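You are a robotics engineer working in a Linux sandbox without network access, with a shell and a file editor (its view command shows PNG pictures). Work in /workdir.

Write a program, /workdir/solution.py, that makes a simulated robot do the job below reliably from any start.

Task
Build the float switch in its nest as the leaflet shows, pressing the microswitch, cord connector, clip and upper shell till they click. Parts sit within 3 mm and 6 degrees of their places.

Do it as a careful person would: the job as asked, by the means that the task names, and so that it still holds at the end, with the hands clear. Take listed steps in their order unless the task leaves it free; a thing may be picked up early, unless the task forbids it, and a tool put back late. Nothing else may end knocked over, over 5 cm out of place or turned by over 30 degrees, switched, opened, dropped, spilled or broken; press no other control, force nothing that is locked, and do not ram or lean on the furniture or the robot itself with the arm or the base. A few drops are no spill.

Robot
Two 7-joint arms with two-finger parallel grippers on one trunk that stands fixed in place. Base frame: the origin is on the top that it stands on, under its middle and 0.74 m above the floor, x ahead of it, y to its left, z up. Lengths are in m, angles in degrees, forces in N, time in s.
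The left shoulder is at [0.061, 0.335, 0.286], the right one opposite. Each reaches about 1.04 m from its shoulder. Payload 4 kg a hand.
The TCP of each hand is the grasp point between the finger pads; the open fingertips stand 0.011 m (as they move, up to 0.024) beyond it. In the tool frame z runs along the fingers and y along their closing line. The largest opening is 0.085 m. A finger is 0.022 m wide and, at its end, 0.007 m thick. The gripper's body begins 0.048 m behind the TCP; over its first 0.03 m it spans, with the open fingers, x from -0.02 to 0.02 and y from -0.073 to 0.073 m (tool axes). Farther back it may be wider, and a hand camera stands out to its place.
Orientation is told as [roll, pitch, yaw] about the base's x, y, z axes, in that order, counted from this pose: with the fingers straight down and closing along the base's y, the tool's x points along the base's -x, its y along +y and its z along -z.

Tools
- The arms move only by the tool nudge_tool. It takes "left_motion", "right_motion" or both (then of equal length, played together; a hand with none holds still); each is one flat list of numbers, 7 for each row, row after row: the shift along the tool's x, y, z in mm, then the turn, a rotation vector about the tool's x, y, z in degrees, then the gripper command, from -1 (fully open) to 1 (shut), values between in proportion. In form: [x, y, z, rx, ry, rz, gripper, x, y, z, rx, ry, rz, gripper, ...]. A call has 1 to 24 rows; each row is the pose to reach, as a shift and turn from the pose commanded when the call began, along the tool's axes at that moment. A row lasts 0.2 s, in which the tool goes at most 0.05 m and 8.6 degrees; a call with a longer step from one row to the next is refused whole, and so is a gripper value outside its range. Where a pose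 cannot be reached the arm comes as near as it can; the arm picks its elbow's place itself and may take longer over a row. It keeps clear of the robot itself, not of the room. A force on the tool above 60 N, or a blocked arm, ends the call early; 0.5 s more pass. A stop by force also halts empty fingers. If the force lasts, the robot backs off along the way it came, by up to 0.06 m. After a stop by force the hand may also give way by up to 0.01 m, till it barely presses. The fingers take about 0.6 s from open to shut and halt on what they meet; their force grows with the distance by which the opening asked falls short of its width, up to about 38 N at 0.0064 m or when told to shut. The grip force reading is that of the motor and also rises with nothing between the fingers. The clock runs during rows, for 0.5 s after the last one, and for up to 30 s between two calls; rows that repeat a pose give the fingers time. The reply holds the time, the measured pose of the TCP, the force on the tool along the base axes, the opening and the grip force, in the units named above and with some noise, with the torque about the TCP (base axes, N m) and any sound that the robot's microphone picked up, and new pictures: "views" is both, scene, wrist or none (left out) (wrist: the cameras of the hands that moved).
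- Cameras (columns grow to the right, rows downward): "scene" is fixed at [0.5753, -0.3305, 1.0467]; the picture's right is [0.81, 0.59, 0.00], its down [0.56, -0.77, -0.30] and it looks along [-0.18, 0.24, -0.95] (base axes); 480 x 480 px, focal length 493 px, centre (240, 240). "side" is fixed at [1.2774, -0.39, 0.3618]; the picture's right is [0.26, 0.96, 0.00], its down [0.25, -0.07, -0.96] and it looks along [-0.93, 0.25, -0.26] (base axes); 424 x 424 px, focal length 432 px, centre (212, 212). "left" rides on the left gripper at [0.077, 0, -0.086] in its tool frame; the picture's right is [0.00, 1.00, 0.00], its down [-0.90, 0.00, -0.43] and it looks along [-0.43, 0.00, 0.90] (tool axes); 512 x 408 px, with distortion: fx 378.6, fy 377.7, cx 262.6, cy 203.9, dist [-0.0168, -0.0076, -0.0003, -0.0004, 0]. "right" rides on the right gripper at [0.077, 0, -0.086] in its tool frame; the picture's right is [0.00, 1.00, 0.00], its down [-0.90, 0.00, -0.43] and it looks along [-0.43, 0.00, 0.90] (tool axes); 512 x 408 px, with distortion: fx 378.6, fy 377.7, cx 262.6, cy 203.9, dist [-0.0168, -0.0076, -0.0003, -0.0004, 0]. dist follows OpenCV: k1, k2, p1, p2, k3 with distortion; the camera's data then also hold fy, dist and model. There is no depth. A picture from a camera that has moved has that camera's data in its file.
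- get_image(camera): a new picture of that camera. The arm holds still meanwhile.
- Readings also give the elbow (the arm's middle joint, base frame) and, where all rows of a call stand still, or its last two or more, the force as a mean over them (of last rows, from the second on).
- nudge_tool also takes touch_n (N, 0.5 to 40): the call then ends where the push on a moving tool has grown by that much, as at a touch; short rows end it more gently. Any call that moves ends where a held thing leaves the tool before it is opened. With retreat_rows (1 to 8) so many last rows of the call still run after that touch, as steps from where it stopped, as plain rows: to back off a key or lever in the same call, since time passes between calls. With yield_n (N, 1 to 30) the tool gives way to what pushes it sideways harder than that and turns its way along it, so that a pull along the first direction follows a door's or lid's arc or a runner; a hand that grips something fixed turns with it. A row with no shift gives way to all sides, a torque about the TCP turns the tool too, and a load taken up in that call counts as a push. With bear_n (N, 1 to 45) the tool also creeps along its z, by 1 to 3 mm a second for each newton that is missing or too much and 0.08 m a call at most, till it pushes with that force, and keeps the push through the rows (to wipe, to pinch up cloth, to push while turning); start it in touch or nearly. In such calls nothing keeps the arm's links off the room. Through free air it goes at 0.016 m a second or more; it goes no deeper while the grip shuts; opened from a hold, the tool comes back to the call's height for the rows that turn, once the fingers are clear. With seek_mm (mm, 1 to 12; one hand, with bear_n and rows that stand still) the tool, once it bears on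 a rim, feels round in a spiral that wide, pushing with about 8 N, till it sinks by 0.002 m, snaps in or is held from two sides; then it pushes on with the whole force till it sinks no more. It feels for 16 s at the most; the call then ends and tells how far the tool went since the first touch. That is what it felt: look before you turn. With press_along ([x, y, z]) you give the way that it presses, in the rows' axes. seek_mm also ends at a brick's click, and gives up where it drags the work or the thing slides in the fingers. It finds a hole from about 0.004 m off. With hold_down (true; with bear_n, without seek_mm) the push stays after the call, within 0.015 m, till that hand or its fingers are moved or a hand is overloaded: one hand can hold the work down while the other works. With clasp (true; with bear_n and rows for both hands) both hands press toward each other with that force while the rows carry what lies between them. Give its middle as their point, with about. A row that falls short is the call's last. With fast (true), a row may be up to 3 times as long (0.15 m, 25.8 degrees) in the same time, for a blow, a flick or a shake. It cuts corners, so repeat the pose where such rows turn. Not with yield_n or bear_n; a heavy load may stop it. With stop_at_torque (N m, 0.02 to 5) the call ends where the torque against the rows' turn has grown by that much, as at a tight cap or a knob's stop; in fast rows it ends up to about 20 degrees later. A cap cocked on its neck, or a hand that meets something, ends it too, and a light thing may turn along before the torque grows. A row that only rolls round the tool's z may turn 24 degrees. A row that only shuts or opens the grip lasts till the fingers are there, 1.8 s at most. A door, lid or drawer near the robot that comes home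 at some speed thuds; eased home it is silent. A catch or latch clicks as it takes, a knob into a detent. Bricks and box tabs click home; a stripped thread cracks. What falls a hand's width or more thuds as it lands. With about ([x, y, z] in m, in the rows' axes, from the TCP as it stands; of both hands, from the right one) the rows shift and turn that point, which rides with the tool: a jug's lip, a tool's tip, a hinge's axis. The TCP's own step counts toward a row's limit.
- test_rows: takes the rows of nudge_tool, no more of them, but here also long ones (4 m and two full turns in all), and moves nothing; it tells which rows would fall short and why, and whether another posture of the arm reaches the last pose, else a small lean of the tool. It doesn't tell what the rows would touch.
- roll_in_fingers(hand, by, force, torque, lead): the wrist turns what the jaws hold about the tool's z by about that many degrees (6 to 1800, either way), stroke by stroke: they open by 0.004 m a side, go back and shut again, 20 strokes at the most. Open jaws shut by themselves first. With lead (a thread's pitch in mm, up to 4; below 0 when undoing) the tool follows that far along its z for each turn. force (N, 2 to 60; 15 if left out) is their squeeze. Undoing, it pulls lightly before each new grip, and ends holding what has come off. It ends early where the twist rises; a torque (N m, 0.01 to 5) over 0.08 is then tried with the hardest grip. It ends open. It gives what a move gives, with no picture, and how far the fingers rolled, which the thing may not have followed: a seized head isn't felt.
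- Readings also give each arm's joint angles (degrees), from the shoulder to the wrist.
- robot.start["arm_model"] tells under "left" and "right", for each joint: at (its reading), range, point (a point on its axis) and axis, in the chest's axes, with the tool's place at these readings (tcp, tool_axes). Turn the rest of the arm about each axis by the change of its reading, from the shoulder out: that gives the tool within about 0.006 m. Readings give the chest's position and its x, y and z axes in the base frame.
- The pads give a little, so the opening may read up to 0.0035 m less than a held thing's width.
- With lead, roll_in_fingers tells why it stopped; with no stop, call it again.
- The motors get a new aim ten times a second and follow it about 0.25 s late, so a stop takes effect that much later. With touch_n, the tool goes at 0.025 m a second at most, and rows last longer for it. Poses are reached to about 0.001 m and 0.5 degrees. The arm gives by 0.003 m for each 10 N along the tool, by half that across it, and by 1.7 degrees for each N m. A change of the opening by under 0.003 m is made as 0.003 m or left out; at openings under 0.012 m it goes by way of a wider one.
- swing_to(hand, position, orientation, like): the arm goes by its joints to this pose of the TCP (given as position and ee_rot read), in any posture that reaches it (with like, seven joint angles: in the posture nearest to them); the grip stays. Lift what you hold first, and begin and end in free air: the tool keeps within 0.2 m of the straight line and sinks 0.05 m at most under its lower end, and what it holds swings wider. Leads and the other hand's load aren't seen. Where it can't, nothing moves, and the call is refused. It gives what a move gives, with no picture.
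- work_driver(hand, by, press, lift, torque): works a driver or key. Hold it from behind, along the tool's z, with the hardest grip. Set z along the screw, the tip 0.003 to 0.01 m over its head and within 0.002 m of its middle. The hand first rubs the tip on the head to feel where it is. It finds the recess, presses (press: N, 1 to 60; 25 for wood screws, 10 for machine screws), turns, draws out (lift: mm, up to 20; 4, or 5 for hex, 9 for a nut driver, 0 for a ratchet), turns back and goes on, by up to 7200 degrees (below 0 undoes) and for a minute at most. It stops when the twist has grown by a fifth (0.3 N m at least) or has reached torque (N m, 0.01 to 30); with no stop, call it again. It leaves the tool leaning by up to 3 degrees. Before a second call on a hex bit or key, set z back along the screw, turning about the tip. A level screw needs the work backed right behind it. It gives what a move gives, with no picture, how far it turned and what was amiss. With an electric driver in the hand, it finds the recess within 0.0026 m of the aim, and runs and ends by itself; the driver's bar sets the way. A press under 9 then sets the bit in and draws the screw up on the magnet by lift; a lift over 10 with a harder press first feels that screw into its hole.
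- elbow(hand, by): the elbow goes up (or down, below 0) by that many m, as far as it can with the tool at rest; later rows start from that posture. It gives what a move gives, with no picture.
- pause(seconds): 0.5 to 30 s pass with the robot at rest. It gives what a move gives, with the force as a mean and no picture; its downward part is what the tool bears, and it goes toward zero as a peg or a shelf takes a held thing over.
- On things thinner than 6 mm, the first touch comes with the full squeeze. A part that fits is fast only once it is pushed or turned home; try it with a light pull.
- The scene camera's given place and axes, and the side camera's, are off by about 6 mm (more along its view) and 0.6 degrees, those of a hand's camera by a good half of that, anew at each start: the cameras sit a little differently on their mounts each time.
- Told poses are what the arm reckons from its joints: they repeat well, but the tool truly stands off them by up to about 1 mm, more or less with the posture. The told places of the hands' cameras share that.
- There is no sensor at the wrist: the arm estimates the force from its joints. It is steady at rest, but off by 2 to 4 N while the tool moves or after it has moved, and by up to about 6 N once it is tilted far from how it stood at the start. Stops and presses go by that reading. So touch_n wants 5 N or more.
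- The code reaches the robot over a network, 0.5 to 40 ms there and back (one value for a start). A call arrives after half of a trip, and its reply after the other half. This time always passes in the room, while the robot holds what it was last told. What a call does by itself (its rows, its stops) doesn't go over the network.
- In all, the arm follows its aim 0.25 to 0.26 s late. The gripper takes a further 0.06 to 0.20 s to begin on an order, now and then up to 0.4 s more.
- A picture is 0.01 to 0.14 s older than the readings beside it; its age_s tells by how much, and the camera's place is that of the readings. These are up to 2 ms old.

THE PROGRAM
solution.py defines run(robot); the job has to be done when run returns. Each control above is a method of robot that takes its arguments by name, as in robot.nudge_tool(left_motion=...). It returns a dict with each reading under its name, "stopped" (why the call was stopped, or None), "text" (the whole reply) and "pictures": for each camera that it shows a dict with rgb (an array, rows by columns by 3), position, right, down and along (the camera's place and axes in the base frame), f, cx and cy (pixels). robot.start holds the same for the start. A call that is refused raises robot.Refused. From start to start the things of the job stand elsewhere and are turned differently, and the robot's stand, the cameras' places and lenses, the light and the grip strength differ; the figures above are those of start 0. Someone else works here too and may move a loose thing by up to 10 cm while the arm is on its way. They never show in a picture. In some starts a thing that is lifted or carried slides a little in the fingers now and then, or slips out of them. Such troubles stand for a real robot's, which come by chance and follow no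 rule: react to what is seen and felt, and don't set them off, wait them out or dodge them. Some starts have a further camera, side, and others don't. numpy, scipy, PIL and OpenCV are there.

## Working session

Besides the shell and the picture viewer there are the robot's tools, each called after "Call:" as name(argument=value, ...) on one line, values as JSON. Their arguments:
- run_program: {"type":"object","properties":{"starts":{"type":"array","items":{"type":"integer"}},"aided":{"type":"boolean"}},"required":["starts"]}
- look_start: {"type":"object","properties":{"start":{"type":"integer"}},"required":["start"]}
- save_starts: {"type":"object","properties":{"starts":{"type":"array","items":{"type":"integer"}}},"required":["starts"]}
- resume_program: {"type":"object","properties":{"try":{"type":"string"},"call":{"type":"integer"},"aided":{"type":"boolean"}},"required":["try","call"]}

Start 0 reads:
time: 0.0
left_position: [0.4483, 0.102, 0.3047]
left_ee_rot: [0.0, 0.0, 0.0]
left_contact_force: [0.0, 0.0, 0.0]
left_moment: [0.0, 0.0, 0.0]
left_width: 0.0851
left_grasp_force: 0.0
left_joint angles: [13.6, 21.9, -24.7, 81.8, 9.1, 78.2, 141.5]
left_elbow: [0.212, 0.2991, 0.677]
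right_position: [0.5528, -0.4727, 0.2639]
right_ee_rot: [-0.1, -0.1, -0.1]
right_contact_force: [0.0, 0.0, 0.0]
right_moment: [0.0, 0.0, 0.0]
right_width: 0.0851
right_grasp_force: 0.1
right_joint angles: [11.6, 35.2, 50.3, 76.1, -26.7, 80.6, -142.4]
right_elbow: [0.3029, -0.2881, 0.6271]
chest position: [-0.0002, -0.0001, 0.2858]
chest axes: [[1.0, -0.0002, 0.0], [0.0002, 1.0, 0.0], [0.0, 0.0, 1.0]]
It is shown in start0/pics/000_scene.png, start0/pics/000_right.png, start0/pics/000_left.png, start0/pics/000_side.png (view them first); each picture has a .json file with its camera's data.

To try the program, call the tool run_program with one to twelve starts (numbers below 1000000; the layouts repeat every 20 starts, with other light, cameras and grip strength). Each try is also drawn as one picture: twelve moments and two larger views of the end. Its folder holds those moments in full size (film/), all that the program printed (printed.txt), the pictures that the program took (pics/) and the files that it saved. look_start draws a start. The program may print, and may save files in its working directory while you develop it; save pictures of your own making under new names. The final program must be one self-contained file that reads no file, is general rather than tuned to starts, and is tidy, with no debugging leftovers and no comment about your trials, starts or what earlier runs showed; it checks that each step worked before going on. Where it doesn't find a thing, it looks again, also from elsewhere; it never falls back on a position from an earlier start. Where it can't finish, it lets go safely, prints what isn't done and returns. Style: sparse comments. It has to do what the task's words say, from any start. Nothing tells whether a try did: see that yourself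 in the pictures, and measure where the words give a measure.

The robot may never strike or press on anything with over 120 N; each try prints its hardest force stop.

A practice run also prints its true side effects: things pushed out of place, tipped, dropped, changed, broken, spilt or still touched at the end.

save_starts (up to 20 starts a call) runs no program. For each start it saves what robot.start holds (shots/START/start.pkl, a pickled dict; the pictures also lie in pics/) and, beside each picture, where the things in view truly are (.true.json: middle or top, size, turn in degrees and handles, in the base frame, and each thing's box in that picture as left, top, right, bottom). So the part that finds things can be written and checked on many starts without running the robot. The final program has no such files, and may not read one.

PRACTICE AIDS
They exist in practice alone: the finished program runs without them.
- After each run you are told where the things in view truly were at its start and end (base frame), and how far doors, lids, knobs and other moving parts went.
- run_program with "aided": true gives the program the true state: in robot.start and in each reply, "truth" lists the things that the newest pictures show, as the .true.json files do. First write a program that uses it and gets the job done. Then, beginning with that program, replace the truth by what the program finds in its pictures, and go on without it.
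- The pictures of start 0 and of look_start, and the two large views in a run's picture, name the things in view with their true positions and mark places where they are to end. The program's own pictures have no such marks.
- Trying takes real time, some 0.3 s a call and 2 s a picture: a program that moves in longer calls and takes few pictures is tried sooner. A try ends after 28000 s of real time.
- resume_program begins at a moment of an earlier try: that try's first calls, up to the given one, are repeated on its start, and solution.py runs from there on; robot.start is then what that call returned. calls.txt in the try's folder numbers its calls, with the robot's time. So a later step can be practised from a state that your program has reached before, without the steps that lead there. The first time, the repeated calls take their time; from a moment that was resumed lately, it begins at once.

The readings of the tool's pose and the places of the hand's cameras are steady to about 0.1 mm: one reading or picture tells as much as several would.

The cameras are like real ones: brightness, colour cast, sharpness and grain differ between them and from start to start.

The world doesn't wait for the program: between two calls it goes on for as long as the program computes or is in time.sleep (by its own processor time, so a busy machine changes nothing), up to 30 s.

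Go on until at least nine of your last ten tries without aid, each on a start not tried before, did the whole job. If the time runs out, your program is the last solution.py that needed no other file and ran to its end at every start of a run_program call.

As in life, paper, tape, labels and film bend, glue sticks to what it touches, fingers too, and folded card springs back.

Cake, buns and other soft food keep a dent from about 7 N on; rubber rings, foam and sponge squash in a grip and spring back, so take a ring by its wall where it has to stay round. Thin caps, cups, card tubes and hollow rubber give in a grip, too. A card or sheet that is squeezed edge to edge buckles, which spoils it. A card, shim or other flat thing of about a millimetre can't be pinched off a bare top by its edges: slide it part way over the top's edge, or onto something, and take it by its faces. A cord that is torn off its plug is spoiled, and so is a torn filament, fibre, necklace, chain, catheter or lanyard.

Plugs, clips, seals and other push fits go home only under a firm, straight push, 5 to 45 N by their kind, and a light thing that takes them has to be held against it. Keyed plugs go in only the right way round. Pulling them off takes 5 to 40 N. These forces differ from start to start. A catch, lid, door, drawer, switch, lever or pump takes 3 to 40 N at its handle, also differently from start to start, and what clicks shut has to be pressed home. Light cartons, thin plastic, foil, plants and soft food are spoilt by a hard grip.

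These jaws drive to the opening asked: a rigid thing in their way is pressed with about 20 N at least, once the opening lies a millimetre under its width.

```bash
cd /workdir; ls -laR . | head -50; cat start0/pics/*.json
```

```text
.:
total 16
drwxr-xr-x  4 agent agent 4096 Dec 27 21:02 .
drwxr-xr-x 22 root  root  4096 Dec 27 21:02 ..
drwxr-xr-x  2 agent agent 4096 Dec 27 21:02 pics
drwxr-xr-x  3 agent agent 4096 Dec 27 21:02 start0

./pics:
total 8
drwxr-xr-x 2 agent agent 4096 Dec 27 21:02 .
drwxr-xr-x 4 agent agent 4096 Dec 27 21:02 ..

./start0:
total 12
drwxr-xr-x 3 agent agent 4096 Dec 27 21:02 .
drwxr-xr-x 4 agent agent 4096 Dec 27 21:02 ..
drwxr-xr-x 2 agent agent 4096 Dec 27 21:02 pics

./start0/pics:
total 1096
drwxr-xr-x 2 agent agent   4096 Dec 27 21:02 .
drwxr-xr-x 3 agent agent   4096 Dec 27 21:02 ..
-rw-r--r-- 1 agent agent    275 Jan  1  1970 000_left.json
-rw-r--r-- 1 agent agent 272722 Jan  1  1970 000_left.png
-rw-r--r-- 1 agent agent    276 Jan  1  1970 000_right.json
-rw-r--r-- 1 agent agent 237739 Jan  1  1970 000_right.png
-rw-r--r-- 1 agent agent    198 Jan  1  1970 000_scene.json
-rw-r--r-- 1 agent agent 339879 Jan  1  1970 000_scene.png
-rw-r--r-- 1 agent agent    191 Jan  1  1970 000_side.json
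-rw-r--r-- 1 agent agent 240467 Jan  1  1970 000_side.png
{"position": [0.3715, 0.1018, 0.391], "right": [0.0003, 1.0, -0.0007], "down": [0.903, -0.0001, 0.4296], "along": [0.4296, -0.0007, -0.903], "f": 378.6, "cx": 262.6, "cy": 203.9, "fy": 377.7, "dist": [-0.0168, -0.0076, -0.0003, -0.0004, 0], "model": "radial", "age_s": 0.018}{"position": [0.4751, -0.4723, 0.349], "right": [0.0009, 1.0, -0.0013], "down": [0.9024, -0.0003, 0.431], "along": [0.431, -0.0016, -0.9024], "f": 378.6, "cx": 262.6, "cy": 203.9, "fy": 377.7, "dist": [-0.0168, -0.0076, -0.0003, -0.0004, 0], "model": "radial", "age_s": 0.032}{"position": [0.5753, -0.3305, 1.0467], "right": [0.8091, 0.5876, 0.0], "down": [0.5608, -0.7722, -0.2987], "along": [-0.1756, 0.2417, -0.9543], "f": 492.6, "cx": 240.0, "cy": 240.0, "age_s": 0.065}{"position": [1.2774, -0.39, 0.3618], "right": [0.2622, 0.965, 0.0], "down": [0.2538, -0.069, -0.9648], "along": [-0.931, 0.253, -0.263], "f": 431.8, "cx": 212.0, "cy": 212.0, "age_s": 0.085}
```

View /workdir/start0/pics/000_scene.png

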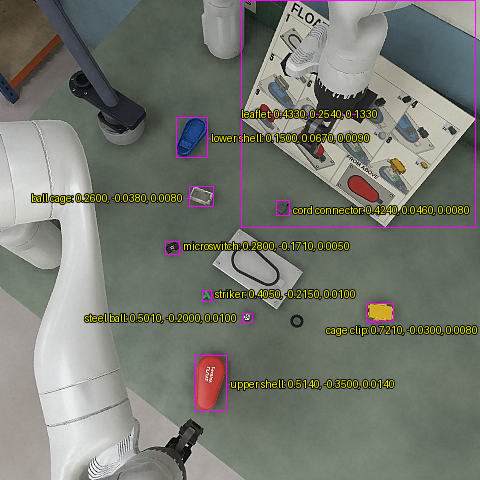

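View /workdir/start0/pics/000_right.png

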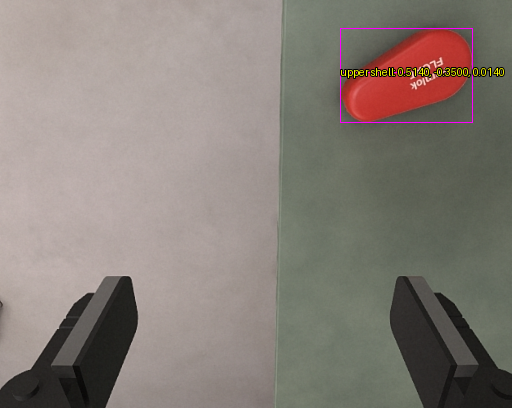

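View /workdir/start0/pics/000_left.png

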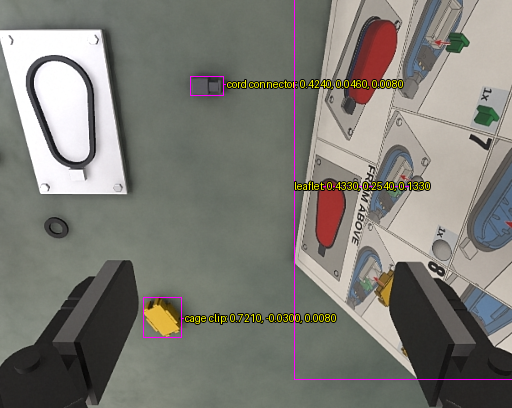

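View /workdir/start0/pics/000_side.png

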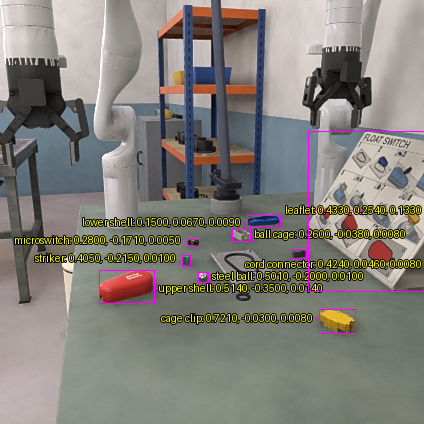

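Call:
save_starts(starts=[0,1,2,3,4,5,6,7,8,9,10,11,12,13,14,15,16,17,18,19])

```text
shots/0: start.pkl, pics/000_scene.true.json, pics/000_right.true.json, pics/000_left.true.json, pics/000_side.true.json
shots/1: start.pkl, pics/000_scene.true.json, pics/000_right.true.json, pics/000_left.true.json, pics/000_side.true.json
shots/2: start.pkl, pics/000_scene.true.json, pics/000_right.true.json, pics/000_left.true.json, pics/000_side.true.json
shots/3: start.pkl, pics/000_scene.true.json, pics/000_right.true.json, pics/000_left.true.json, pics/000_side.true.json
shots/4: start.pkl, pics/000_scene.true.json, pics/000_right.true.json, pics/000_left.true.json, pics/000_side.true.json
shots/5: start.pkl, pics/000_scene.true.json, pics/000_right.true.json, pics/000_left.true.json, pics/000_side.true.json
shots/6: start.pkl, pics/000_scene.true.json, pics/000_right.true.json, pics/000_left.true.json, pics/000_side.true.json
shots/7: start.pkl, pics/000_scene.true.json, pics/000_right.true.json, pics/000_left.true.json, pics/000_side.true.json
shots/8: start.pkl, pics/000_scene.true.json, pics/000_right.true.json, pics/000_left.true.json, pics/000_side.true.json
shots/9: start.pkl, pics/000_scene.true.json, pics/000_right.true.json, pics/000_left.true.json, pics/000_side.true.json
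shots/10: start.pkl, pics/000_scene.true.json, pics/000_right.true.json, pics/000_left.true.json, pics/000_side.true.json
shots/11: start.pkl, pics/000_scene.true.json, pics/000_right.true.json, pics/000_left.true.json, pics/000_side.true.json
shots/12: start.pkl, pics/000_scene.true.json, pics/000_right.true.json, pics/000_left.true.json, pics/000_side.true.json
shots/13: start.pkl, pics/000_scene.true.json, pics/000_right.true.json, pics/000_left.true.json, pics/000_side.true.json
shots/14: start.pkl, pics/000_scene.true.json, pics/000_right.true.json, pics/000_left.true.json, pics/000_side.true.json
shots/15: start.pkl, pics/000_scene.true.json, pics/000_right.true.json, pics/000_left.true.json, pics/000_side.true.json
start 16: the simulator could not run this start; take another
shots/17: start.pkl, pics/000_scene.true.json, pics/000_right.true.json, pics/000_left.true.json, pics/000_side.true.json
shots/18: start.pkl, pics/000_scene.true.json, pics/000_right.true.json, pics/000_left.true.json, pics/000_side.true.json
shots/19: start.pkl, pics/000_scene.true.json, pics/000_right.true.json, pics/000_left.true.json, pics/000_side.true.json
```

```bash
cd /workdir; nproc; free -g; python3 -c "import sys,numpy,scipy,cv2,PIL;print(sys.version,numpy.__version__,scipy.__version__,cv2.__version__,PIL.__version__)"; pip list 2>/dev/null
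```

```text
2
               total        used        free      shared  buff/cache   available
Mem:               3           0           3           0           0           3
Swap:              0           0           0
3.13.15 (main, Aug  5 2026, 12:25:43) [GCC 15.3.0] 2.3.5 1.16.1 4.12.0 12.3.0
```

```bash
cd /workdir; ls shots/0 shots/0/pics shots/1/pics; cat shots/0/pics/000_scene.true.json; echo; cat shots/0/pics/000_left.true.json; echo; python3 -c "
import pickle
s=pickle.load(open('shots/0/start.pkl','rb'))
for k,v in s.items():
    if k=='pictures':
        for c,p in v.items(): print(c,{kk:(vv.shape if kk=='rgb' else vv) for kk,vv in p.items()})
    else: print(k,':',v)
"; python3 -c "import importlib.metadata as m; print([d.name for d in m.distributions()])"; which gcc g++ cc
```

```text
shots/0:
pics
start.pkl

shots/0/pics:
000_left.json
000_left.png
000_left.true.json
000_right.json
000_right.png
000_right.true.json
000_scene.json
000_scene.png
000_scene.true.json
000_side.json
000_side.png
000_side.true.json

shots/1/pics:
000_left.json
000_left.png
000_left.true.json
000_right.json
000_right.png
000_right.true.json
000_scene.json
000_scene.png
000_scene.true.json
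000_side.json
000_side.png
000_side.true.json
{"time_s": 0.0, "things": [{"name": "lower shell", "centre": [0.15, 0.067, 0.009], "size": [0.102, 0.052, 0.017], "yaw": -81.0, "tilt": 0, "foot_top_z": [0.0, 0.017], "box": [176, 117, 207, 157]}, {"name": "ball cage", "centre": [0.26, -0.038, 0.008], "size": [0.046, 0.027, 0.016], "yaw": 13.0, "tilt": 0, "foot_top_z": [0.0, 0.016], "box": [189, 186, 213, 206]}, {"name": "striker", "centre": [0.405, -0.215, 0.01], "size": [0.016, 0.019, 0.02], "yaw": -114.0, "tilt": 0, "foot_top_z": [0.0, 0.02], "box": [202, 290, 211, 301]}, {"name": "steel ball", "centre": [0.501, -0.2, 0.01], "size": [0.019, 0.019, 0.019], "yaw": -26.0, "tilt": 0, "foot_top_z": [0.0, 0.019], "box": [243, 313, 252, 322]}, {"name": "microswitch", "centre": [0.28, -0.171, 0.005], "size": [0.019, 0.028, 0.01], "yaw": 154.0, "tilt": 0, "foot_top_z": [0.0, 0.011], "box": [165, 241, 179, 254]}, {"name": "cord connector", "centre": [0.424, 0.046, 0.008], "size": [0.03, 0.016, 0.016], "yaw": -91.0, "tilt": 0, "foot_top_z": [0.0, 0.016], "box": [276, 200, 289, 215]}, {"name": "cage clip", "centre": [0.721, -0.03, 0.008], "size": [0.052, 0.033, 0.016], "yaw": 28.0, "tilt": 0, "foot_top_z": [0.0, 0.016], "box": [366, 303, 393, 321]}, {"name": "upper shell", "centre": [0.514, -0.35, 0.014], "size": [0.106, 0.057, 0.028], "yaw": -64.0, "tilt": 0, "foot_top_z": [0.0, 0.029], "box": [195, 355, 226, 410]}, {"name": "leaflet", "centre": [0.433, 0.254, 0.133], "size": [0.42, 0.193, 0.265], "yaw": -5.0, "tilt": 0, "foot_top_z": [0.0, 0.265], "box": [241, 0, 475, 227]}]}
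{"time_s": 0.0, "things": [{"name": "lower shell", "centre": [0.15, 0.067, 0.009], "size": [0.102, 0.052, 0.017], "yaw": -81.0, "tilt": 0, "foot_top_z": [0.0, 0.017]}, {"name": "ball cage", "centre": [0.26, -0.038, 0.008], "size": [0.046, 0.027, 0.016], "yaw": 13.0, "tilt": 0, "foot_top_z": [0.0, 0.016]}, {"name": "striker", "centre": [0.405, -0.215, 0.01], "size": [0.016, 0.019, 0.02], "yaw": -114.0, "tilt": 0, "foot_top_z": [0.0, 0.02]}, {"name": "steel ball", "centre": [0.501, -0.2, 0.01], "size": [0.019, 0.019, 0.019], "yaw": -26.0, "tilt": 0, "foot_top_z": [0.0, 0.019]}, {"name": "microswitch", "centre": [0.28, -0.171, 0.005], "size": [0.019, 0.028, 0.01], "yaw": 154.0, "tilt": 0, "foot_top_z": [0.0, 0.011]}, {"name": "cord connector", "centre": [0.424, 0.046, 0.008], "size": [0.03, 0.016, 0.016], "yaw": -91.0, "tilt": 0, "foot_top_z": [0.0, 0.016], "box": [190, 76, 223, 95]}, {"name": "cage clip", "centre": [0.721, -0.03, 0.008], "size": [0.052, 0.033, 0.016], "yaw": 28.0, "tilt": 0, "foot_top_z": [0.0, 0.016], "box": [143, 297, 181, 337]}, {"name": "upper shell", "centre": [0.514, -0.35, 0.014], "size": [0.106, 0.057, 0.028], "yaw": -64.0, "tilt": 0, "foot_top_z": [0.0, 0.029]}, {"name": "leaflet", "centre": [0.433, 0.254, 0.133], "size": [0.42, 0.193, 0.265], "yaw": -5.0, "tilt": 0, "foot_top_z": [0.0, 0.265], "box": [294, -10, 527, 379]}]}
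stopped : None
text : time: 0.0
left_position: [0.4483, 0.102, 0.3047]
left_ee_rot: [0.0, 0.0, 0.0]
left_contact_force: [0.0, 0.0, 0.0]
left_moment: [0.0, 0.0, 0.0]
left_width: 0.0851
left_grasp_force: 0.0
left_joint angles: [13.6, 21.9, -24.7, 81.8, 9.1, 78.2, 141.5]
left_elbow: [0.212, 0.2991, 0.677]
right_position: [0.5528, -0.4727, 0.2639]
right_ee_rot: [-0.1, -0.1, -0.1]
right_contact_force: [0.0, 0.0, 0.0]
right_moment: [0.0, 0.0, 0.0]
right_width: 0.0851
right_grasp_force: 0.1
right_joint angles: [11.6, 35.2, 50.3, 76.1, -26.7, 80.6, -142.4]
right_elbow: [0.3029, -0.2881, 0.6271]
chest position: [-0.0002, -0.0001, 0.2858]
chest axes: [[1.0, -0.0002, 0.0], [0.0002, 1.0, 0.0], [0.0, 0.0, 1.0]]
time : 0.0
left_position : [0.4483, 0.102, 0.3047]
left_ee_rot : [0.0, 0.0, 0.0]
left_contact_force : [0.0, 0.0, 0.0]
left_moment : [0.0, 0.0, 0.0]
left_width : 0.0851
left_grasp_force : 0.0
left_joint angles : [13.6, 21.9, -24.7, 81.8, 9.1, 78.2, 141.5]
left_elbow : [0.212, 0.2991, 0.677]
right_position : [0.5528, -0.4727, 0.2639]
right_ee_rot : [-0.1, -0.1, -0.1]
right_contact_force : [0.0, 0.0, 0.0]
right_moment : [0.0, 0.0, 0.0]
right_width : 0.0851
right_grasp_force : 0.1
right_joint angles : [11.6, 35.2, 50.3, 76.1, -26.7, 80.6, -142.4]
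right_elbow : [0.3029, -0.2881, 0.6271]
chest position : [-0.0002, -0.0001, 0.2858]
chest axes : [[1.0, -0.0002, 0.0], [0.0002, 1.0, 0.0], [0.0, 0.0, 1.0]]
scene {'position': array([ 0.5753, -0.3305,  1.0467]), 'right': array([0.8091, 0.5876, 0.    ]), 'down': array([ 0.5608, -0.7722, -0.2987]), 'along': array([-0.1756,  0.2417, -0.9543]), 'f': 492.6, 'cx': 240.0, 'cy': 240.0, 'age_s': 0.065, 'rgb': (480, 480, 3)}
right {'position': array([ 0.4751, -0.4723,  0.349 ]), 'right': array([ 9.0e-04,  1.0e+00, -1.3e-03]), 'down': array([ 9.024e-01, -3.000e-04,  4.310e-01]), 'along': array([ 0.431 , -0.0016, -0.9024]), 'f': 378.6, 'cx': 262.6, 'cy': 203.9, 'fy': 377.7, 'dist': array([-0.0168, -0.0076, -0.0003, -0.0004,  0.    ]), 'model': 'radial', 'age_s': 0.032, 'rgb': (408, 512, 3)}
left {'position': array([0.3715, 0.1018, 0.391 ]), 'right': array([ 3.e-04,  1.e+00, -7.e-04]), 'down': array([ 9.030e-01, -1.000e-04,  4.296e-01]), 'along': array([ 4.296e-01, -7.000e-04, -9.030e-01]), 'f': 378.6, 'cx': 262.6, 'cy': 203.9, 'fy': 377.7, 'dist': array([-0.0168, -0.0076, -0.0003, -0.0004,  0.    ]), 'model': 'radial', 'age_s': 0.018, 'rgb': (408, 512, 3)}
side {'position': array([ 1.2774, -0.39  ,  0.3618]), 'right': array([0.2622, 0.965 , 0.    ]), 'down': array([ 0.2538, -0.069 , -0.9648]), 'along': array([-0.931,  0.253, -0.263]), 'f': 431.8, 'cx': 212.0, 'cy': 212.0, 'age_s': 0.085, 'rgb': (424, 424, 3)}
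arm_model : {'left': {'at': [13.58, 21.91, -24.68, 81.83, 9.13, 78.22, 141.45], 'range': [[-175.0, 175.0], [-126.0, 126.0], [-175.0, 175.0], [2.0, 145.0], [-175.0, 175.0], [-117.0, 117.0], [-175.0, 175.0]], 'point': [[0.06, 0.33, -0.1283], [0.0613, 0.3352, 0.0], [0.1391, 0.323, 0.1952], [0.2116, 0.2995, 0.3914], [0.3674, 0.1673, 0.3499], [0.4484, 0.1025, 0.3284], [0.4483, 0.1022, 0.1609]], 'axis': [[0.0, 0.0, -1.0], [0.2349, 0.972, 0.0], [0.3626, -0.0876, 0.9278], [0.59, 0.7922, -0.1558], [0.7656, -0.6102, -0.2037], [0.6233, 0.782, -0.0004], [0.0, -0.0006, -1.0]], 'slides': [False, False, False, False, False, False, False], 'tcp': [0.4483, 0.1022, 0.0189], 'tool_axes': [[-1.0, 0.0001, 0.0], [0.0001, 1.0, -0.0006], [0.0, -0.0006, -1.0]]}, 'right': {'at': [11.58, 35.24, 50.33, 76.05, -26.73, 80.64, -142.43], 'range': [[-175.0, 175.0], [-126.0, 126.0], [-175.0, 175.0], [2.0, 145.0], [-175.0, 175.0], [-117.0, 117.0], [-175.0, 175.0]], 'point': [[0.06, -0.33, -0.1283], [0.0611, -0.3353, 0.0], [0.1813, -0.3171, 0.1719], [0.3033, -0.288, 0.3409], [0.4694, -0.4087, 0.3045], [0.5523, -0.4724, 0.2875], [0.5527, -0.4725, 0.1201]], 'axis': [[0.0, 0.0, 1.0], [-0.2007, 0.9796, 0.0], [-0.5653, -0.1158, -0.8167], [0.4877, 0.7516, -0.4442], [-0.7819, 0.6024, 0.1606], [0.6103, 0.7922, -0.0002], [-0.0015, 0.0014, 1.0]], 'slides': [False, False, False, False, False, False, False], 'tcp': [0.5529, -0.4727, -0.022], 'tool_axes': [[-1.0, 0.0007, -0.0015], [0.0007, 1.0, -0.0014], [0.0015, -0.0014, -1.0]]}}
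['opencv-python-headless', 'PyOpenGL', 'scipy', 'pillow', 'fsspec', 'numpy', 'absl-py', 'glfw', 'mujoco', 'etils', 'typing_extensions', 'importlib_resources', 'zipp']which: no gcc in (/usr/local/sbin:/usr/local/bin:/usr/sbin:/usr/bin:/sbin:/bin)
which: no g++ in (/usr/local/sbin:/usr/local/bin:/usr/sbin:/usr/bin:/sbin:/bin)
which: no cc in (/usr/local/sbin:/usr/local/bin:/usr/sbin:/usr/bin:/sbin:/bin)
```

```bash
cd /workdir; mkdir -p tools view; cat > tools/mont.py <<'E'
import sys,cv2,numpy as np
def mont(ims,cols,out,scale=1.0,labels=None):
    ims=[cv2.resize(i,None,fx=scale,fy=scale,interpolation=cv2.INTER_CUBIC if scale>1 else cv2.INTER_AREA) if scale!=1 else i.copy() for i in ims]
    h=max(i.shape[0] for i in ims); w=max(i.shape[1] for i in ims)
    rows=(len(ims)+cols-1)//cols
    M=np.zeros((rows*h,cols*w,3),np.uint8)
    for k,i in enumerate(ims):
        if i.ndim==2: i=cv2.cvtColor(i,cv2.COLOR_GRAY2BGR)
        if labels: cv2.putText(i,str(labels[k]),(3,14),0,0.5,(0,255,255),1)
        M[k//cols*h:k//cols*h+i.shape[0],k%cols*w:k%cols*w+i.shape[1]]=i
    cv2.imwrite(out,M)
if __name__=='__main__':
    out,cols,scale=sys.argv[1],int(sys.argv[2]),float(sys.argv[3])
    fs=sys.argv[4:]
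    mont([cv2.imread(f) for f in fs],cols,out,scale,[f.replace('/pics','')[-28:] for f in fs])
E
python3 tools/mont.py view/a.png 4 1 shots/{0,1,2,3,4,5,6,7,8,9,10,11}/pics/000_scene.png
python3 tools/mont.py view/b.png 4 1 shots/{12,13,14,15,17,18,19}/pics/000_scene.png
python3 tools/mont.py view/c.png 4 1 shots/{0,1,2,3,4,5,6,7,8,9,10,11}/pics/000_left.png
python3 - <<'E'
import json,pickle
for s in range(20):
    if s==16: continue
    d=pickle.load(open(f'shots/{s}/start.pkl','rb'))
    t=json.load(open(f'shots/{s}/pics/000_scene.true.json'))
    print(s,d['left_position'],d['right_position'],d['chest position'],d['pictures']['scene']['position'],d['pictures']['scene']['f'],d['pictures']['scene']['rgb'].shape,d['pictures']['left']['f'],d['pictures']['left']['rgb'].shape,list(d['pictures']))
    for x in t['things']: print('    ',x['name'],x['centre'],x['size'],x['yaw'],x['tilt'])
E
```

```text
0 [0.4483, 0.102, 0.3047] [0.5528, -0.4727, 0.2639] [-0.0002, -0.0001, 0.2858] [ 0.5753 -0.3305  1.0467] 492.6 (480, 480, 3) 378.6 (408, 512, 3) ['scene', 'right', 'left', 'side']
     lower shell [0.15, 0.067, 0.009] [0.102, 0.052, 0.017] -81.0 0
     ball cage [0.26, -0.038, 0.008] [0.046, 0.027, 0.016] 13.0 0
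     striker [0.405, -0.215, 0.01] [0.016, 0.019, 0.02] -114.0 0
     steel ball [0.501, -0.2, 0.01] [0.019, 0.019, 0.019] -26.0 0
     microswitch [0.28, -0.171, 0.005] [0.019, 0.028, 0.01] 154.0 0
     cord connector [0.424, 0.046, 0.008] [0.03, 0.016, 0.016] -91.0 0
     cage clip [0.721, -0.03, 0.008] [0.052, 0.033, 0.016] 28.0 0
     upper shell [0.514, -0.35, 0.014] [0.106, 0.057, 0.028] -64.0 0
     leaflet [0.433, 0.254, 0.133] [0.42, 0.193, 0.265] -5.0 0
1 [0.5387, 0.0724, 0.3441] [0.4752, -0.2638, 0.3317] [0.0, -0.0001, 0.2859] [ 0.2237 -0.3329  0.9703] 451.7 (480, 480, 3) 378.6 (408, 512, 3) ['scene', 'right', 'left', 'side']
     lower shell [0.41, 0.081, 0.009] [0.102, 0.052, 0.017] 147.0 0
     ball cage [0.294, -0.182, 0.008] [0.046, 0.027, 0.016] 87.0 0
     striker [0.281, -0.077, 0.01] [0.016, 0.019, 0.02] 38.0 0
     steel ball [0.616, -0.081, 0.01] [0.019, 0.019, 0.019] -126.0 0
     microswitch [0.184, -0.176, 0.005] [0.019, 0.028, 0.01] 151.0 0
     cord connector [0.528, 0.001, 0.008] [0.03, 0.016, 0.016] -111.0 0
     cage clip [0.734, -0.087, 0.008] [0.052, 0.033, 0.016] 59.0 0
     upper shell [0.399, -0.247, 0.014] [0.106, 0.057, 0.028] 166.0 0
     leaflet [0.417, 0.258, 0.133] [0.42, 0.193, 0.265] 3.0 0
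2 [0.4297, 0.1638, 0.2959] [0.4616, -0.2875, 0.2724] [-0.0, -0.0002, 0.2857] [ 0.466  -0.1704  0.9676] 464.3 (480, 480, 3) 378.6 (408, 512, 3) ['scene', 'right', 'left', 'side']
     lower shell [0.35, -0.112, 0.009] [0.102, 0.052, 0.017] -92.0 0
     ball cage [0.387, 0.142, 0.008] [0.046, 0.027, 0.016] -87.0 0
     striker [0.209, 0.006, 0.01] [0.016, 0.019, 0.02] -44.0 0
     steel ball [0.564, 0.045, 0.01] [0.019, 0.019, 0.019] -83.0 0
     microswitch [0.273, -0.054, 0.005] [0.019, 0.028, 0.01] 0.0 0
     cord connector [0.524, 0.041, 0.008] [0.03, 0.016, 0.016] -58.0 0
     cage clip [0.723, 0.064, 0.008] [0.052, 0.033, 0.016] -30.0 0
     upper shell [0.7, -0.053, 0.014] [0.106, 0.057, 0.028] 21.0 0
     leaflet [0.498, 0.31, 0.133] [0.42, 0.193, 0.265] -5.0 0
3 [0.4255, 0.1752, 0.2789] [0.4859, -0.243, 0.3176] [0.0, -0.0001, 0.2858] [ 0.3409 -0.2206  0.9851] 494.4 (480, 480, 3) 378.6 (408, 512, 3) ['scene', 'right', 'left', 'side']
     lower shell [0.366, -0.175, 0.009] [0.102, 0.052, 0.017] -130.0 0
     ball cage [0.321, -0.013, 0.008] [0.046, 0.027, 0.016] -74.0 0
     striker [0.319, 0.103, 0.01] [0.016, 0.019, 0.02] -34.0 0
     steel ball [0.739, 0.13, 0.01] [0.019, 0.019, 0.019] -36.0 0
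     microswitch [0.38, -0.06, 0.005] [0.019, 0.028, 0.01] 35.0 0
     cord connector [0.524, -0.183, 0.008] [0.03, 0.016, 0.016] 55.0 0
     cage clip [0.537, 0.112, 0.008] [0.052, 0.033, 0.016] 80.0 0
     upper shell [0.639, 0.064, 0.014] [0.106, 0.057, 0.028] 91.0 0
     leaflet [0.592, 0.299, 0.133] [0.42, 0.193, 0.265] -4.0 0
4 [0.4489, 0.1003, 0.2467] [0.4504, -0.3044, 0.2564] [0.0, -0.0, 0.2859] [ 0.5263 -0.1926  1.0209] 494.8 (480, 480, 3) 378.6 (408, 512, 3) ['scene', 'right', 'left', 'side']
     lower shell [0.324, -0.122, 0.009] [0.102, 0.052, 0.017] -131.0 0
     ball cage [0.33, 0.086, 0.008] [0.046, 0.027, 0.016] 59.0 0
     striker [0.371, -0.033, 0.01] [0.016, 0.019, 0.02] -122.0 0
     steel ball [0.641, -0.205, 0.01] [0.019, 0.019, 0.019] -66.0 0
     microswitch [0.496, -0.166, 0.005] [0.019, 0.028, 0.01] 162.0 0
     cord connector [0.553, -0.14, 0.008] [0.03, 0.016, 0.016] 41.0 0
     cage clip [0.668, 0.073, 0.008] [0.052, 0.033, 0.016] 80.0 0
     upper shell [0.414, 0.084, 0.014] [0.106, 0.057, 0.028] -93.0 0
     leaflet [0.404, 0.276, 0.133] [0.42, 0.193, 0.265] -6.0 0
5 [0.4531, -0.0777, 0.3178] [0.4575, -0.5674, 0.2831] [0.0002, 0.0, 0.2858] [-0.145  -0.2702  1.3646] 624.4 (480, 480, 3) 378.6 (408, 512, 3) ['scene', 'right', 'left', 'side']
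     lower shell [0.007, -0.187, 0.009] [0.102, 0.052, 0.017] 12.0 0
     ball cage [0.406, -0.355, 0.008] [0.046, 0.027, 0.016] 54.0 0
     striker [0.128, -0.214, 0.01] [0.016, 0.019, 0.02] 89.0 0
     steel ball [0.228, -0.368, 0.01] [0.019, 0.019, 0.019] -153.0 0
     microswitch [0.268, -0.091, 0.005] [0.019, 0.028, 0.01] -126.0 0
     cord connector [0.501, -0.311, 0.008] [0.03, 0.016, 0.016] 19.0 0
     cage clip [0.365, -0.154, 0.008] [0.052, 0.033, 0.016] 108.0 0
     upper shell [0.296, -0.534, 0.014] [0.106, 0.057, 0.028] 110.0 0
     leaflet [0.544, -0.04, 0.133] [0.42, 0.193, 0.265] -53.0 0
6 [0.4407, 0.1292, 0.2632] [0.4627, -0.2864, 0.2934] [-0.0, 0.0, 0.2858] [ 0.7617 -0.2324  1.0261] 421.9 (480, 480, 3) 378.6 (408, 512, 3) ['scene', 'right', 'left', 'side']
     lower shell [0.236, 0.009, 0.009] [0.102, 0.052, 0.017] -178.0 0
     ball cage [0.338, -0.026, 0.008] [0.046, 0.027, 0.016] -172.0 0
     striker [0.258, -0.158, 0.01] [0.016, 0.019, 0.02] -166.0 0
     steel ball [0.606, 0.062, 0.01] [0.019, 0.019, 0.019] -115.0 0
     microswitch [0.328, 0.138, 0.005] [0.019, 0.028, 0.01] 106.0 0
     cord connector [0.605, -0.143, 0.008] [0.03, 0.016, 0.016] -151.0 0
     cage clip [0.399, -0.219, 0.008] [0.052, 0.033, 0.016] 163.0 0
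     upper shell [0.809, -0.122, 0.014] [0.106, 0.057, 0.028] -49.0 0
     leaflet [0.594, 0.275, 0.133] [0.42, 0.193, 0.265] 19.0 0
7 [0.5351, 0.0923, 0.2811] [0.56, -0.377, 0.2422] [0.0, -0.0, 0.2858] [-2.1750e-01 -9.0000e-04  1.3429e+00] 659.4 (480, 480, 3) 378.6 (408, 512, 3) ['scene', 'right', 'left', 'side']
     lower shell [0.163, 0.049, 0.009] [0.102, 0.052, 0.017] 22.0 0
     ball cage [0.17, -0.044, 0.008] [0.046, 0.027, 0.016] 35.0 0
     striker [0.189, -0.11, 0.01] [0.016, 0.019, 0.02] 60.0 0
     steel ball [0.422, 0.036, 0.01] [0.019, 0.019, 0.019] 54.0 0
     microswitch [0.099, 0.134, 0.005] [0.019, 0.028, 0.01] -166.0 0
     cord connector [0.385, -0.237, 0.008] [0.03, 0.016, 0.016] -70.0 0
     cage clip [0.121, -0.172, 0.008] [0.052, 0.033, 0.016] 24.0 0
     upper shell [0.435, -0.084, 0.014] [0.106, 0.057, 0.028] -114.0 0
     leaflet [0.639, -0.073, 0.133] [0.42, 0.193, 0.265] -87.0 0
8 [0.4547, 0.0686, 0.2717] [0.4561, -0.3981, 0.2802] [-0.0002, -0.0002, 0.2859] [ 0.5458 -0.2773  1.0054] 493.7 (480, 480, 3) 378.6 (408, 512, 3) ['scene', 'right', 'left', 'side']
     lower shell [0.147, -0.121, 0.009] [0.102, 0.052, 0.017] -99.0 0
     ball cage [0.419, 0.028, 0.008] [0.046, 0.027, 0.016] 77.0 0
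     striker [0.272, -0.134, 0.01] [0.016, 0.019, 0.02] 108.0 0
     steel ball [0.472, -0.055, 0.01] [0.019, 0.019, 0.019] -112.0 0
     microswitch [0.081, -0.164, 0.005] [0.019, 0.028, 0.01] -112.0 0
     cord connector [0.31, 0.033, 0.008] [0.03, 0.016, 0.016] 69.0 0
     cage clip [0.508, 0.067, 0.008] [0.052, 0.033, 0.016] 62.0 0
     upper shell [0.406, -0.206, 0.014] [0.106, 0.057, 0.028] -16.0 0
     leaflet [0.42, 0.278, 0.133] [0.42, 0.193, 0.265] 11.0 0
9 [0.5363, 0.0864, 0.2728] [0.4812, -0.4022, 0.2455] [0.0, -0.0, 0.2857] [ 0.7336 -0.3362  1.0392] 552.3 (480, 480, 3) 378.6 (408, 512, 3) ['scene', 'right', 'left', 'side']
     lower shell [0.504, -0.241, 0.009] [0.102, 0.052, 0.017] 126.0 0
     ball cage [0.555, 0.078, 0.008] [0.046, 0.027, 0.016] -6.0 0
     striker [0.375, -0.085, 0.01] [0.016, 0.019, 0.02] -69.0 0
     steel ball [0.677, 0.06, 0.01] [0.019, 0.019, 0.019] 129.0 0
     microswitch [0.31, -0.132, 0.005] [0.019, 0.028, 0.01] 109.0 0
     cord connector [0.44, 0.091, 0.008] [0.03, 0.016, 0.016] -137.0 0
     cage clip [0.348, 0.07, 0.008] [0.052, 0.033, 0.016] -179.0 0
     upper shell [0.745, -0.131, 0.014] [0.106, 0.057, 0.028] -144.0 0
     leaflet [0.419, 0.281, 0.133] [0.42, 0.193, 0.265] -3.0 0
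10 [0.4364, 0.145, 0.2694] [0.3685, -0.2752, 0.3223] [0.0002, 0.0, 0.2859] [ 0.4926 -0.2725  1.0242] 437.8 (480, 480, 3) 378.6 (408, 512, 3) ['scene', 'right', 'left', 'side']
     lower shell [0.419, -0.272, 0.009] [0.102, 0.052, 0.017] 52.0 0
     ball cage [0.341, -0.119, 0.008] [0.046, 0.027, 0.016] -131.0 0
     striker [0.573, -0.243, 0.01] [0.016, 0.019, 0.02] -49.0 0
     steel ball [0.362, -0.034, 0.01] [0.019, 0.019, 0.019] 143.0 0
     microswitch [0.347, 0.017, 0.005] [0.019, 0.028, 0.01] -108.0 0
     cord connector [0.508, 0.103, 0.008] [0.03, 0.016, 0.016] -127.0 0
     cage clip [0.571, 0.132, 0.008] [0.052, 0.033, 0.016] -149.0 0
     upper shell [0.646, 0.026, 0.014] [0.106, 0.057, 0.028] -164.0 0
     leaflet [0.495, 0.282, 0.133] [0.42, 0.193, 0.265] 2.0 0
11 [0.4202, 0.1862, 0.2839] [0.4982, -0.3356, 0.244] [0.0001, -0.0001, 0.2858] [ 0.081  -0.1445  0.9522] 435.7 (480, 480, 3) 378.6 (408, 512, 3) ['scene', 'right', 'left', 'side']
     lower shell [0.148, -0.037, 0.009] [0.102, 0.052, 0.017] 17.0 0
     ball cage [0.41, -0.188, 0.008] [0.046, 0.027, 0.016] -98.0 0
     striker [0.365, 0.165, 0.01] [0.016, 0.019, 0.02] -84.0 0
     steel ball [0.426, 0.037, 0.01] [0.019, 0.019, 0.019] -87.0 0
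     microswitch [0.488, 0.064, 0.005] [0.019, 0.028, 0.01] -58.0 0
     cord connector [0.64, -0.213, 0.008] [0.03, 0.016, 0.016] 23.0 0
     cage clip [0.298, -0.176, 0.008] [0.052, 0.033, 0.016] 52.0 0
     upper shell [0.638, -0.002, 0.014] [0.106, 0.057, 0.028] 47.0 0
     leaflet [0.393, 0.312, 0.133] [0.42, 0.193, 0.265] -6.0 0
12 [0.4454, 0.1119, 0.2441] [0.4754, -0.2642, 0.2763] [-0.0001, 0.0001, 0.2858] [ 0.0641 -0.1046  1.012 ] 537.3 (480, 480, 3) 378.6 (408, 512, 3) ['scene', 'right', 'left', 'side']
     lower shell [0.138, -0.203, 0.009] [0.102, 0.052, 0.017] -117.0 0
     ball cage [0.449, -0.228, 0.008] [0.046, 0.027, 0.016] -19.0 0
     striker [0.379, 0.117, 0.01] [0.016, 0.019, 0.02] -3.0 0
     steel ball [0.262, -0.474, 0.01] [0.019, 0.019, 0.019] 11.0 0
     microswitch [0.317, 0.034, 0.005] [0.019, 0.028, 0.01] 127.0 0
     cord connector [0.345, -0.281, 0.008] [0.03, 0.016, 0.016] 117.0 0
     cage clip [0.213, 0.026, 0.008] [0.052, 0.033, 0.016] 60.0 0
     upper shell [0.416, -0.097, 0.014] [0.106, 0.057, 0.028] 70.0 0
     leaflet [0.653, -0.168, 0.133] [0.42, 0.193, 0.265] -72.0 0
13 [0.4109, 0.2069, 0.2723] [0.4956, -0.2246, 0.2913] [-0.0, -0.0001, 0.2859] [ 0.249  -0.2536  0.9579] 480.7 (480, 480, 3) 378.6 (408, 512, 3) ['scene', 'right', 'left', 'side']
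     lower shell [0.205, -0.054, 0.009] [0.102, 0.052, 0.017] 39.0 0
     ball cage [0.423, -0.169, 0.008] [0.046, 0.027, 0.016] 173.0 0
     striker [0.498, 0.039, 0.01] [0.016, 0.019, 0.02] 77.0 0
     steel ball [0.535, -0.177, 0.01] [0.019, 0.019, 0.019] 5.0 0
     microswitch [0.43, 0.088, 0.005] [0.019, 0.028, 0.01] 129.0 0
     cord connector [0.308, -0.059, 0.008] [0.03, 0.016, 0.016] 164.0 0
     cage clip [0.623, 0.032, 0.008] [0.052, 0.033, 0.016] -50.0 0
     upper shell [0.322, -0.212, 0.014] [0.106, 0.057, 0.028] 157.0 0
     leaflet [0.468, 0.313, 0.133] [0.42, 0.193, 0.265] 8.0 0
14 [0.435, 0.1494, 0.3264] [0.4835, -0.2487, 0.3278] [-0.0, -0.0001, 0.2857] [ 0.2295 -0.195   0.9524] 451.4 (480, 480, 3) 378.6 (408, 512, 3) ['scene', 'right', 'left', 'side']
     lower shell [0.333, -0.12, 0.009] [0.102, 0.052, 0.017] 136.0 0
     ball cage [0.175, -0.073, 0.008] [0.046, 0.027, 0.016] -61.0 0
     striker [0.651, 0.001, 0.01] [0.016, 0.019, 0.02] 92.0 0
     steel ball [0.726, -0.235, 0.01] [0.019, 0.019, 0.019] -139.0 0
     microswitch [0.539, -0.152, 0.005] [0.019, 0.028, 0.01] -144.0 0
     cord connector [0.526, -0.218, 0.008] [0.03, 0.016, 0.016] 38.0 0
     cage clip [0.375, 0.062, 0.008] [0.052, 0.033, 0.016] 57.0 0
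     upper shell [0.754, -0.021, 0.014] [0.106, 0.057, 0.028] 97.0 0
     leaflet [0.472, 0.294, 0.133] [0.42, 0.193, 0.265] -6.0 0
15 [0.3747, -0.0348, 0.3434] [0.4451, -0.5294, 0.3286] [-0.0001, 0.0002, 0.2858] [ 0.0175 -0.229   0.9552] 482.7 (480, 480, 3) 378.6 (408, 512, 3) ['scene', 'right', 'left', 'side']
     lower shell [0.294, -0.111, 0.009] [0.102, 0.052, 0.017] 132.0 0
     ball cage [0.295, -0.382, 0.008] [0.046, 0.027, 0.016] -80.0 0
     striker [0.412, -0.199, 0.01] [0.016, 0.019, 0.02] 49.0 0
     steel ball [0.392, -0.329, 0.01] [0.019, 0.019, 0.019] 20.0 0
     microswitch [0.125, -0.1, 0.005] [0.019, 0.028, 0.01] -22.0 0
     cord connector [0.424, -0.392, 0.008] [0.03, 0.016, 0.016] -27.0 0
     cage clip [0.18, -0.315, 0.008] [0.052, 0.033, 0.016] 138.0 0
     upper shell [0.512, -0.293, 0.014] [0.106, 0.057, 0.028] 62.0 0
     leaflet [0.497, 0.011, 0.133] [0.42, 0.193, 0.265] -39.0 0
17 [0.3755, 0.0167, 0.2605] [0.4769, -0.3818, 0.299] [0.0, 0.0002, 0.2858] [ 0.5982 -0.1648  0.9744] 539.0 (480, 480, 3) 378.6 (408, 512, 3) ['scene', 'right', 'left', 'side']
     lower shell [0.237, -0.215, 0.009] [0.102, 0.052, 0.017] -153.0 0
     ball cage [0.228, -0.037, 0.008] [0.046, 0.027, 0.016] 174.0 0
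     striker [0.246, 0.037, 0.01] [0.016, 0.019, 0.02] 39.0 0
     steel ball [0.603, -0.134, 0.01] [0.019, 0.019, 0.019] -58.0 0
     microswitch [0.188, 0.02, 0.005] [0.019, 0.028, 0.01] 32.0 0
     cord connector [0.335, -0.267, 0.008] [0.03, 0.016, 0.016] -166.0 0
     cage clip [0.464, -0.175, 0.008] [0.052, 0.033, 0.016] -143.0 0
     upper shell [0.488, 0.031, 0.014] [0.106, 0.057, 0.028] -61.0 0
     leaflet [0.425, 0.257, 0.133] [0.42, 0.193, 0.265] -8.0 0
18 [0.4272, 0.1705, 0.3168] [0.4406, -0.1315, 0.304] [0.0002, 0.0001, 0.286] [ 0.0635 -0.0707  0.9943] 481.9 (480, 480, 3) 378.6 (408, 512, 3) ['scene', 'right', 'left', 'side']
     lower shell [0.419, 0.093, 0.009] [0.102, 0.052, 0.017] -31.0 0
     ball cage [0.41, -0.292, 0.008] [0.046, 0.027, 0.016] 68.0 0
     striker [0.361, 0.008, 0.01] [0.016, 0.019, 0.02] -75.0 0
     steel ball [0.172, -0.244, 0.01] [0.019, 0.019, 0.019] 32.0 0
     microswitch [0.243, 0.118, 0.005] [0.019, 0.028, 0.01] -42.0 0
     cord connector [0.301, 0.018, 0.008] [0.03, 0.016, 0.016] 66.0 0
     cage clip [0.201, 0.056, 0.008] [0.052, 0.033, 0.016] 124.0 0
     upper shell [0.314, -0.427, 0.014] [0.106, 0.057, 0.028] 11.0 0
     leaflet [0.652, -0.093, 0.133] [0.42, 0.193, 0.265] -84.0 0
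19 [0.5404, 0.0592, 0.3266] [0.4726, -0.4123, 0.2591] [-0.0001, 0.0, 0.2858] [ 0.4587 -0.2988  1.0652] 644.9 (480, 480, 3) 378.6 (408, 512, 3) ['scene', 'right', 'left', 'side']
     lower shell [0.384, -0.19, 0.009] [0.102, 0.052, 0.017] -65.0 0
     ball cage [0.294, -0.211, 0.008] [0.046, 0.027, 0.016] -40.0 0
     striker [0.474, -0.254, 0.01] [0.016, 0.019, 0.02] -18.0 0
     steel ball [0.57, 0.015, 0.01] [0.019, 0.019, 0.019] -27.0 0
     microswitch [0.554, 0.079, 0.005] [0.019, 0.028, 0.01] -58.0 0
     cord connector [0.608, -0.203, 0.008] [0.03, 0.016, 0.016] 94.0 0
     cage clip [0.23, -0.009, 0.008] [0.052, 0.033, 0.016] 26.0 0
     upper shell [0.662, -0.059, 0.014] [0.106, 0.057, 0.028] 115.0 0
     leaflet [0.558, 0.25, 0.133] [0.42, 0.193, 0.265] 11.0 0
```

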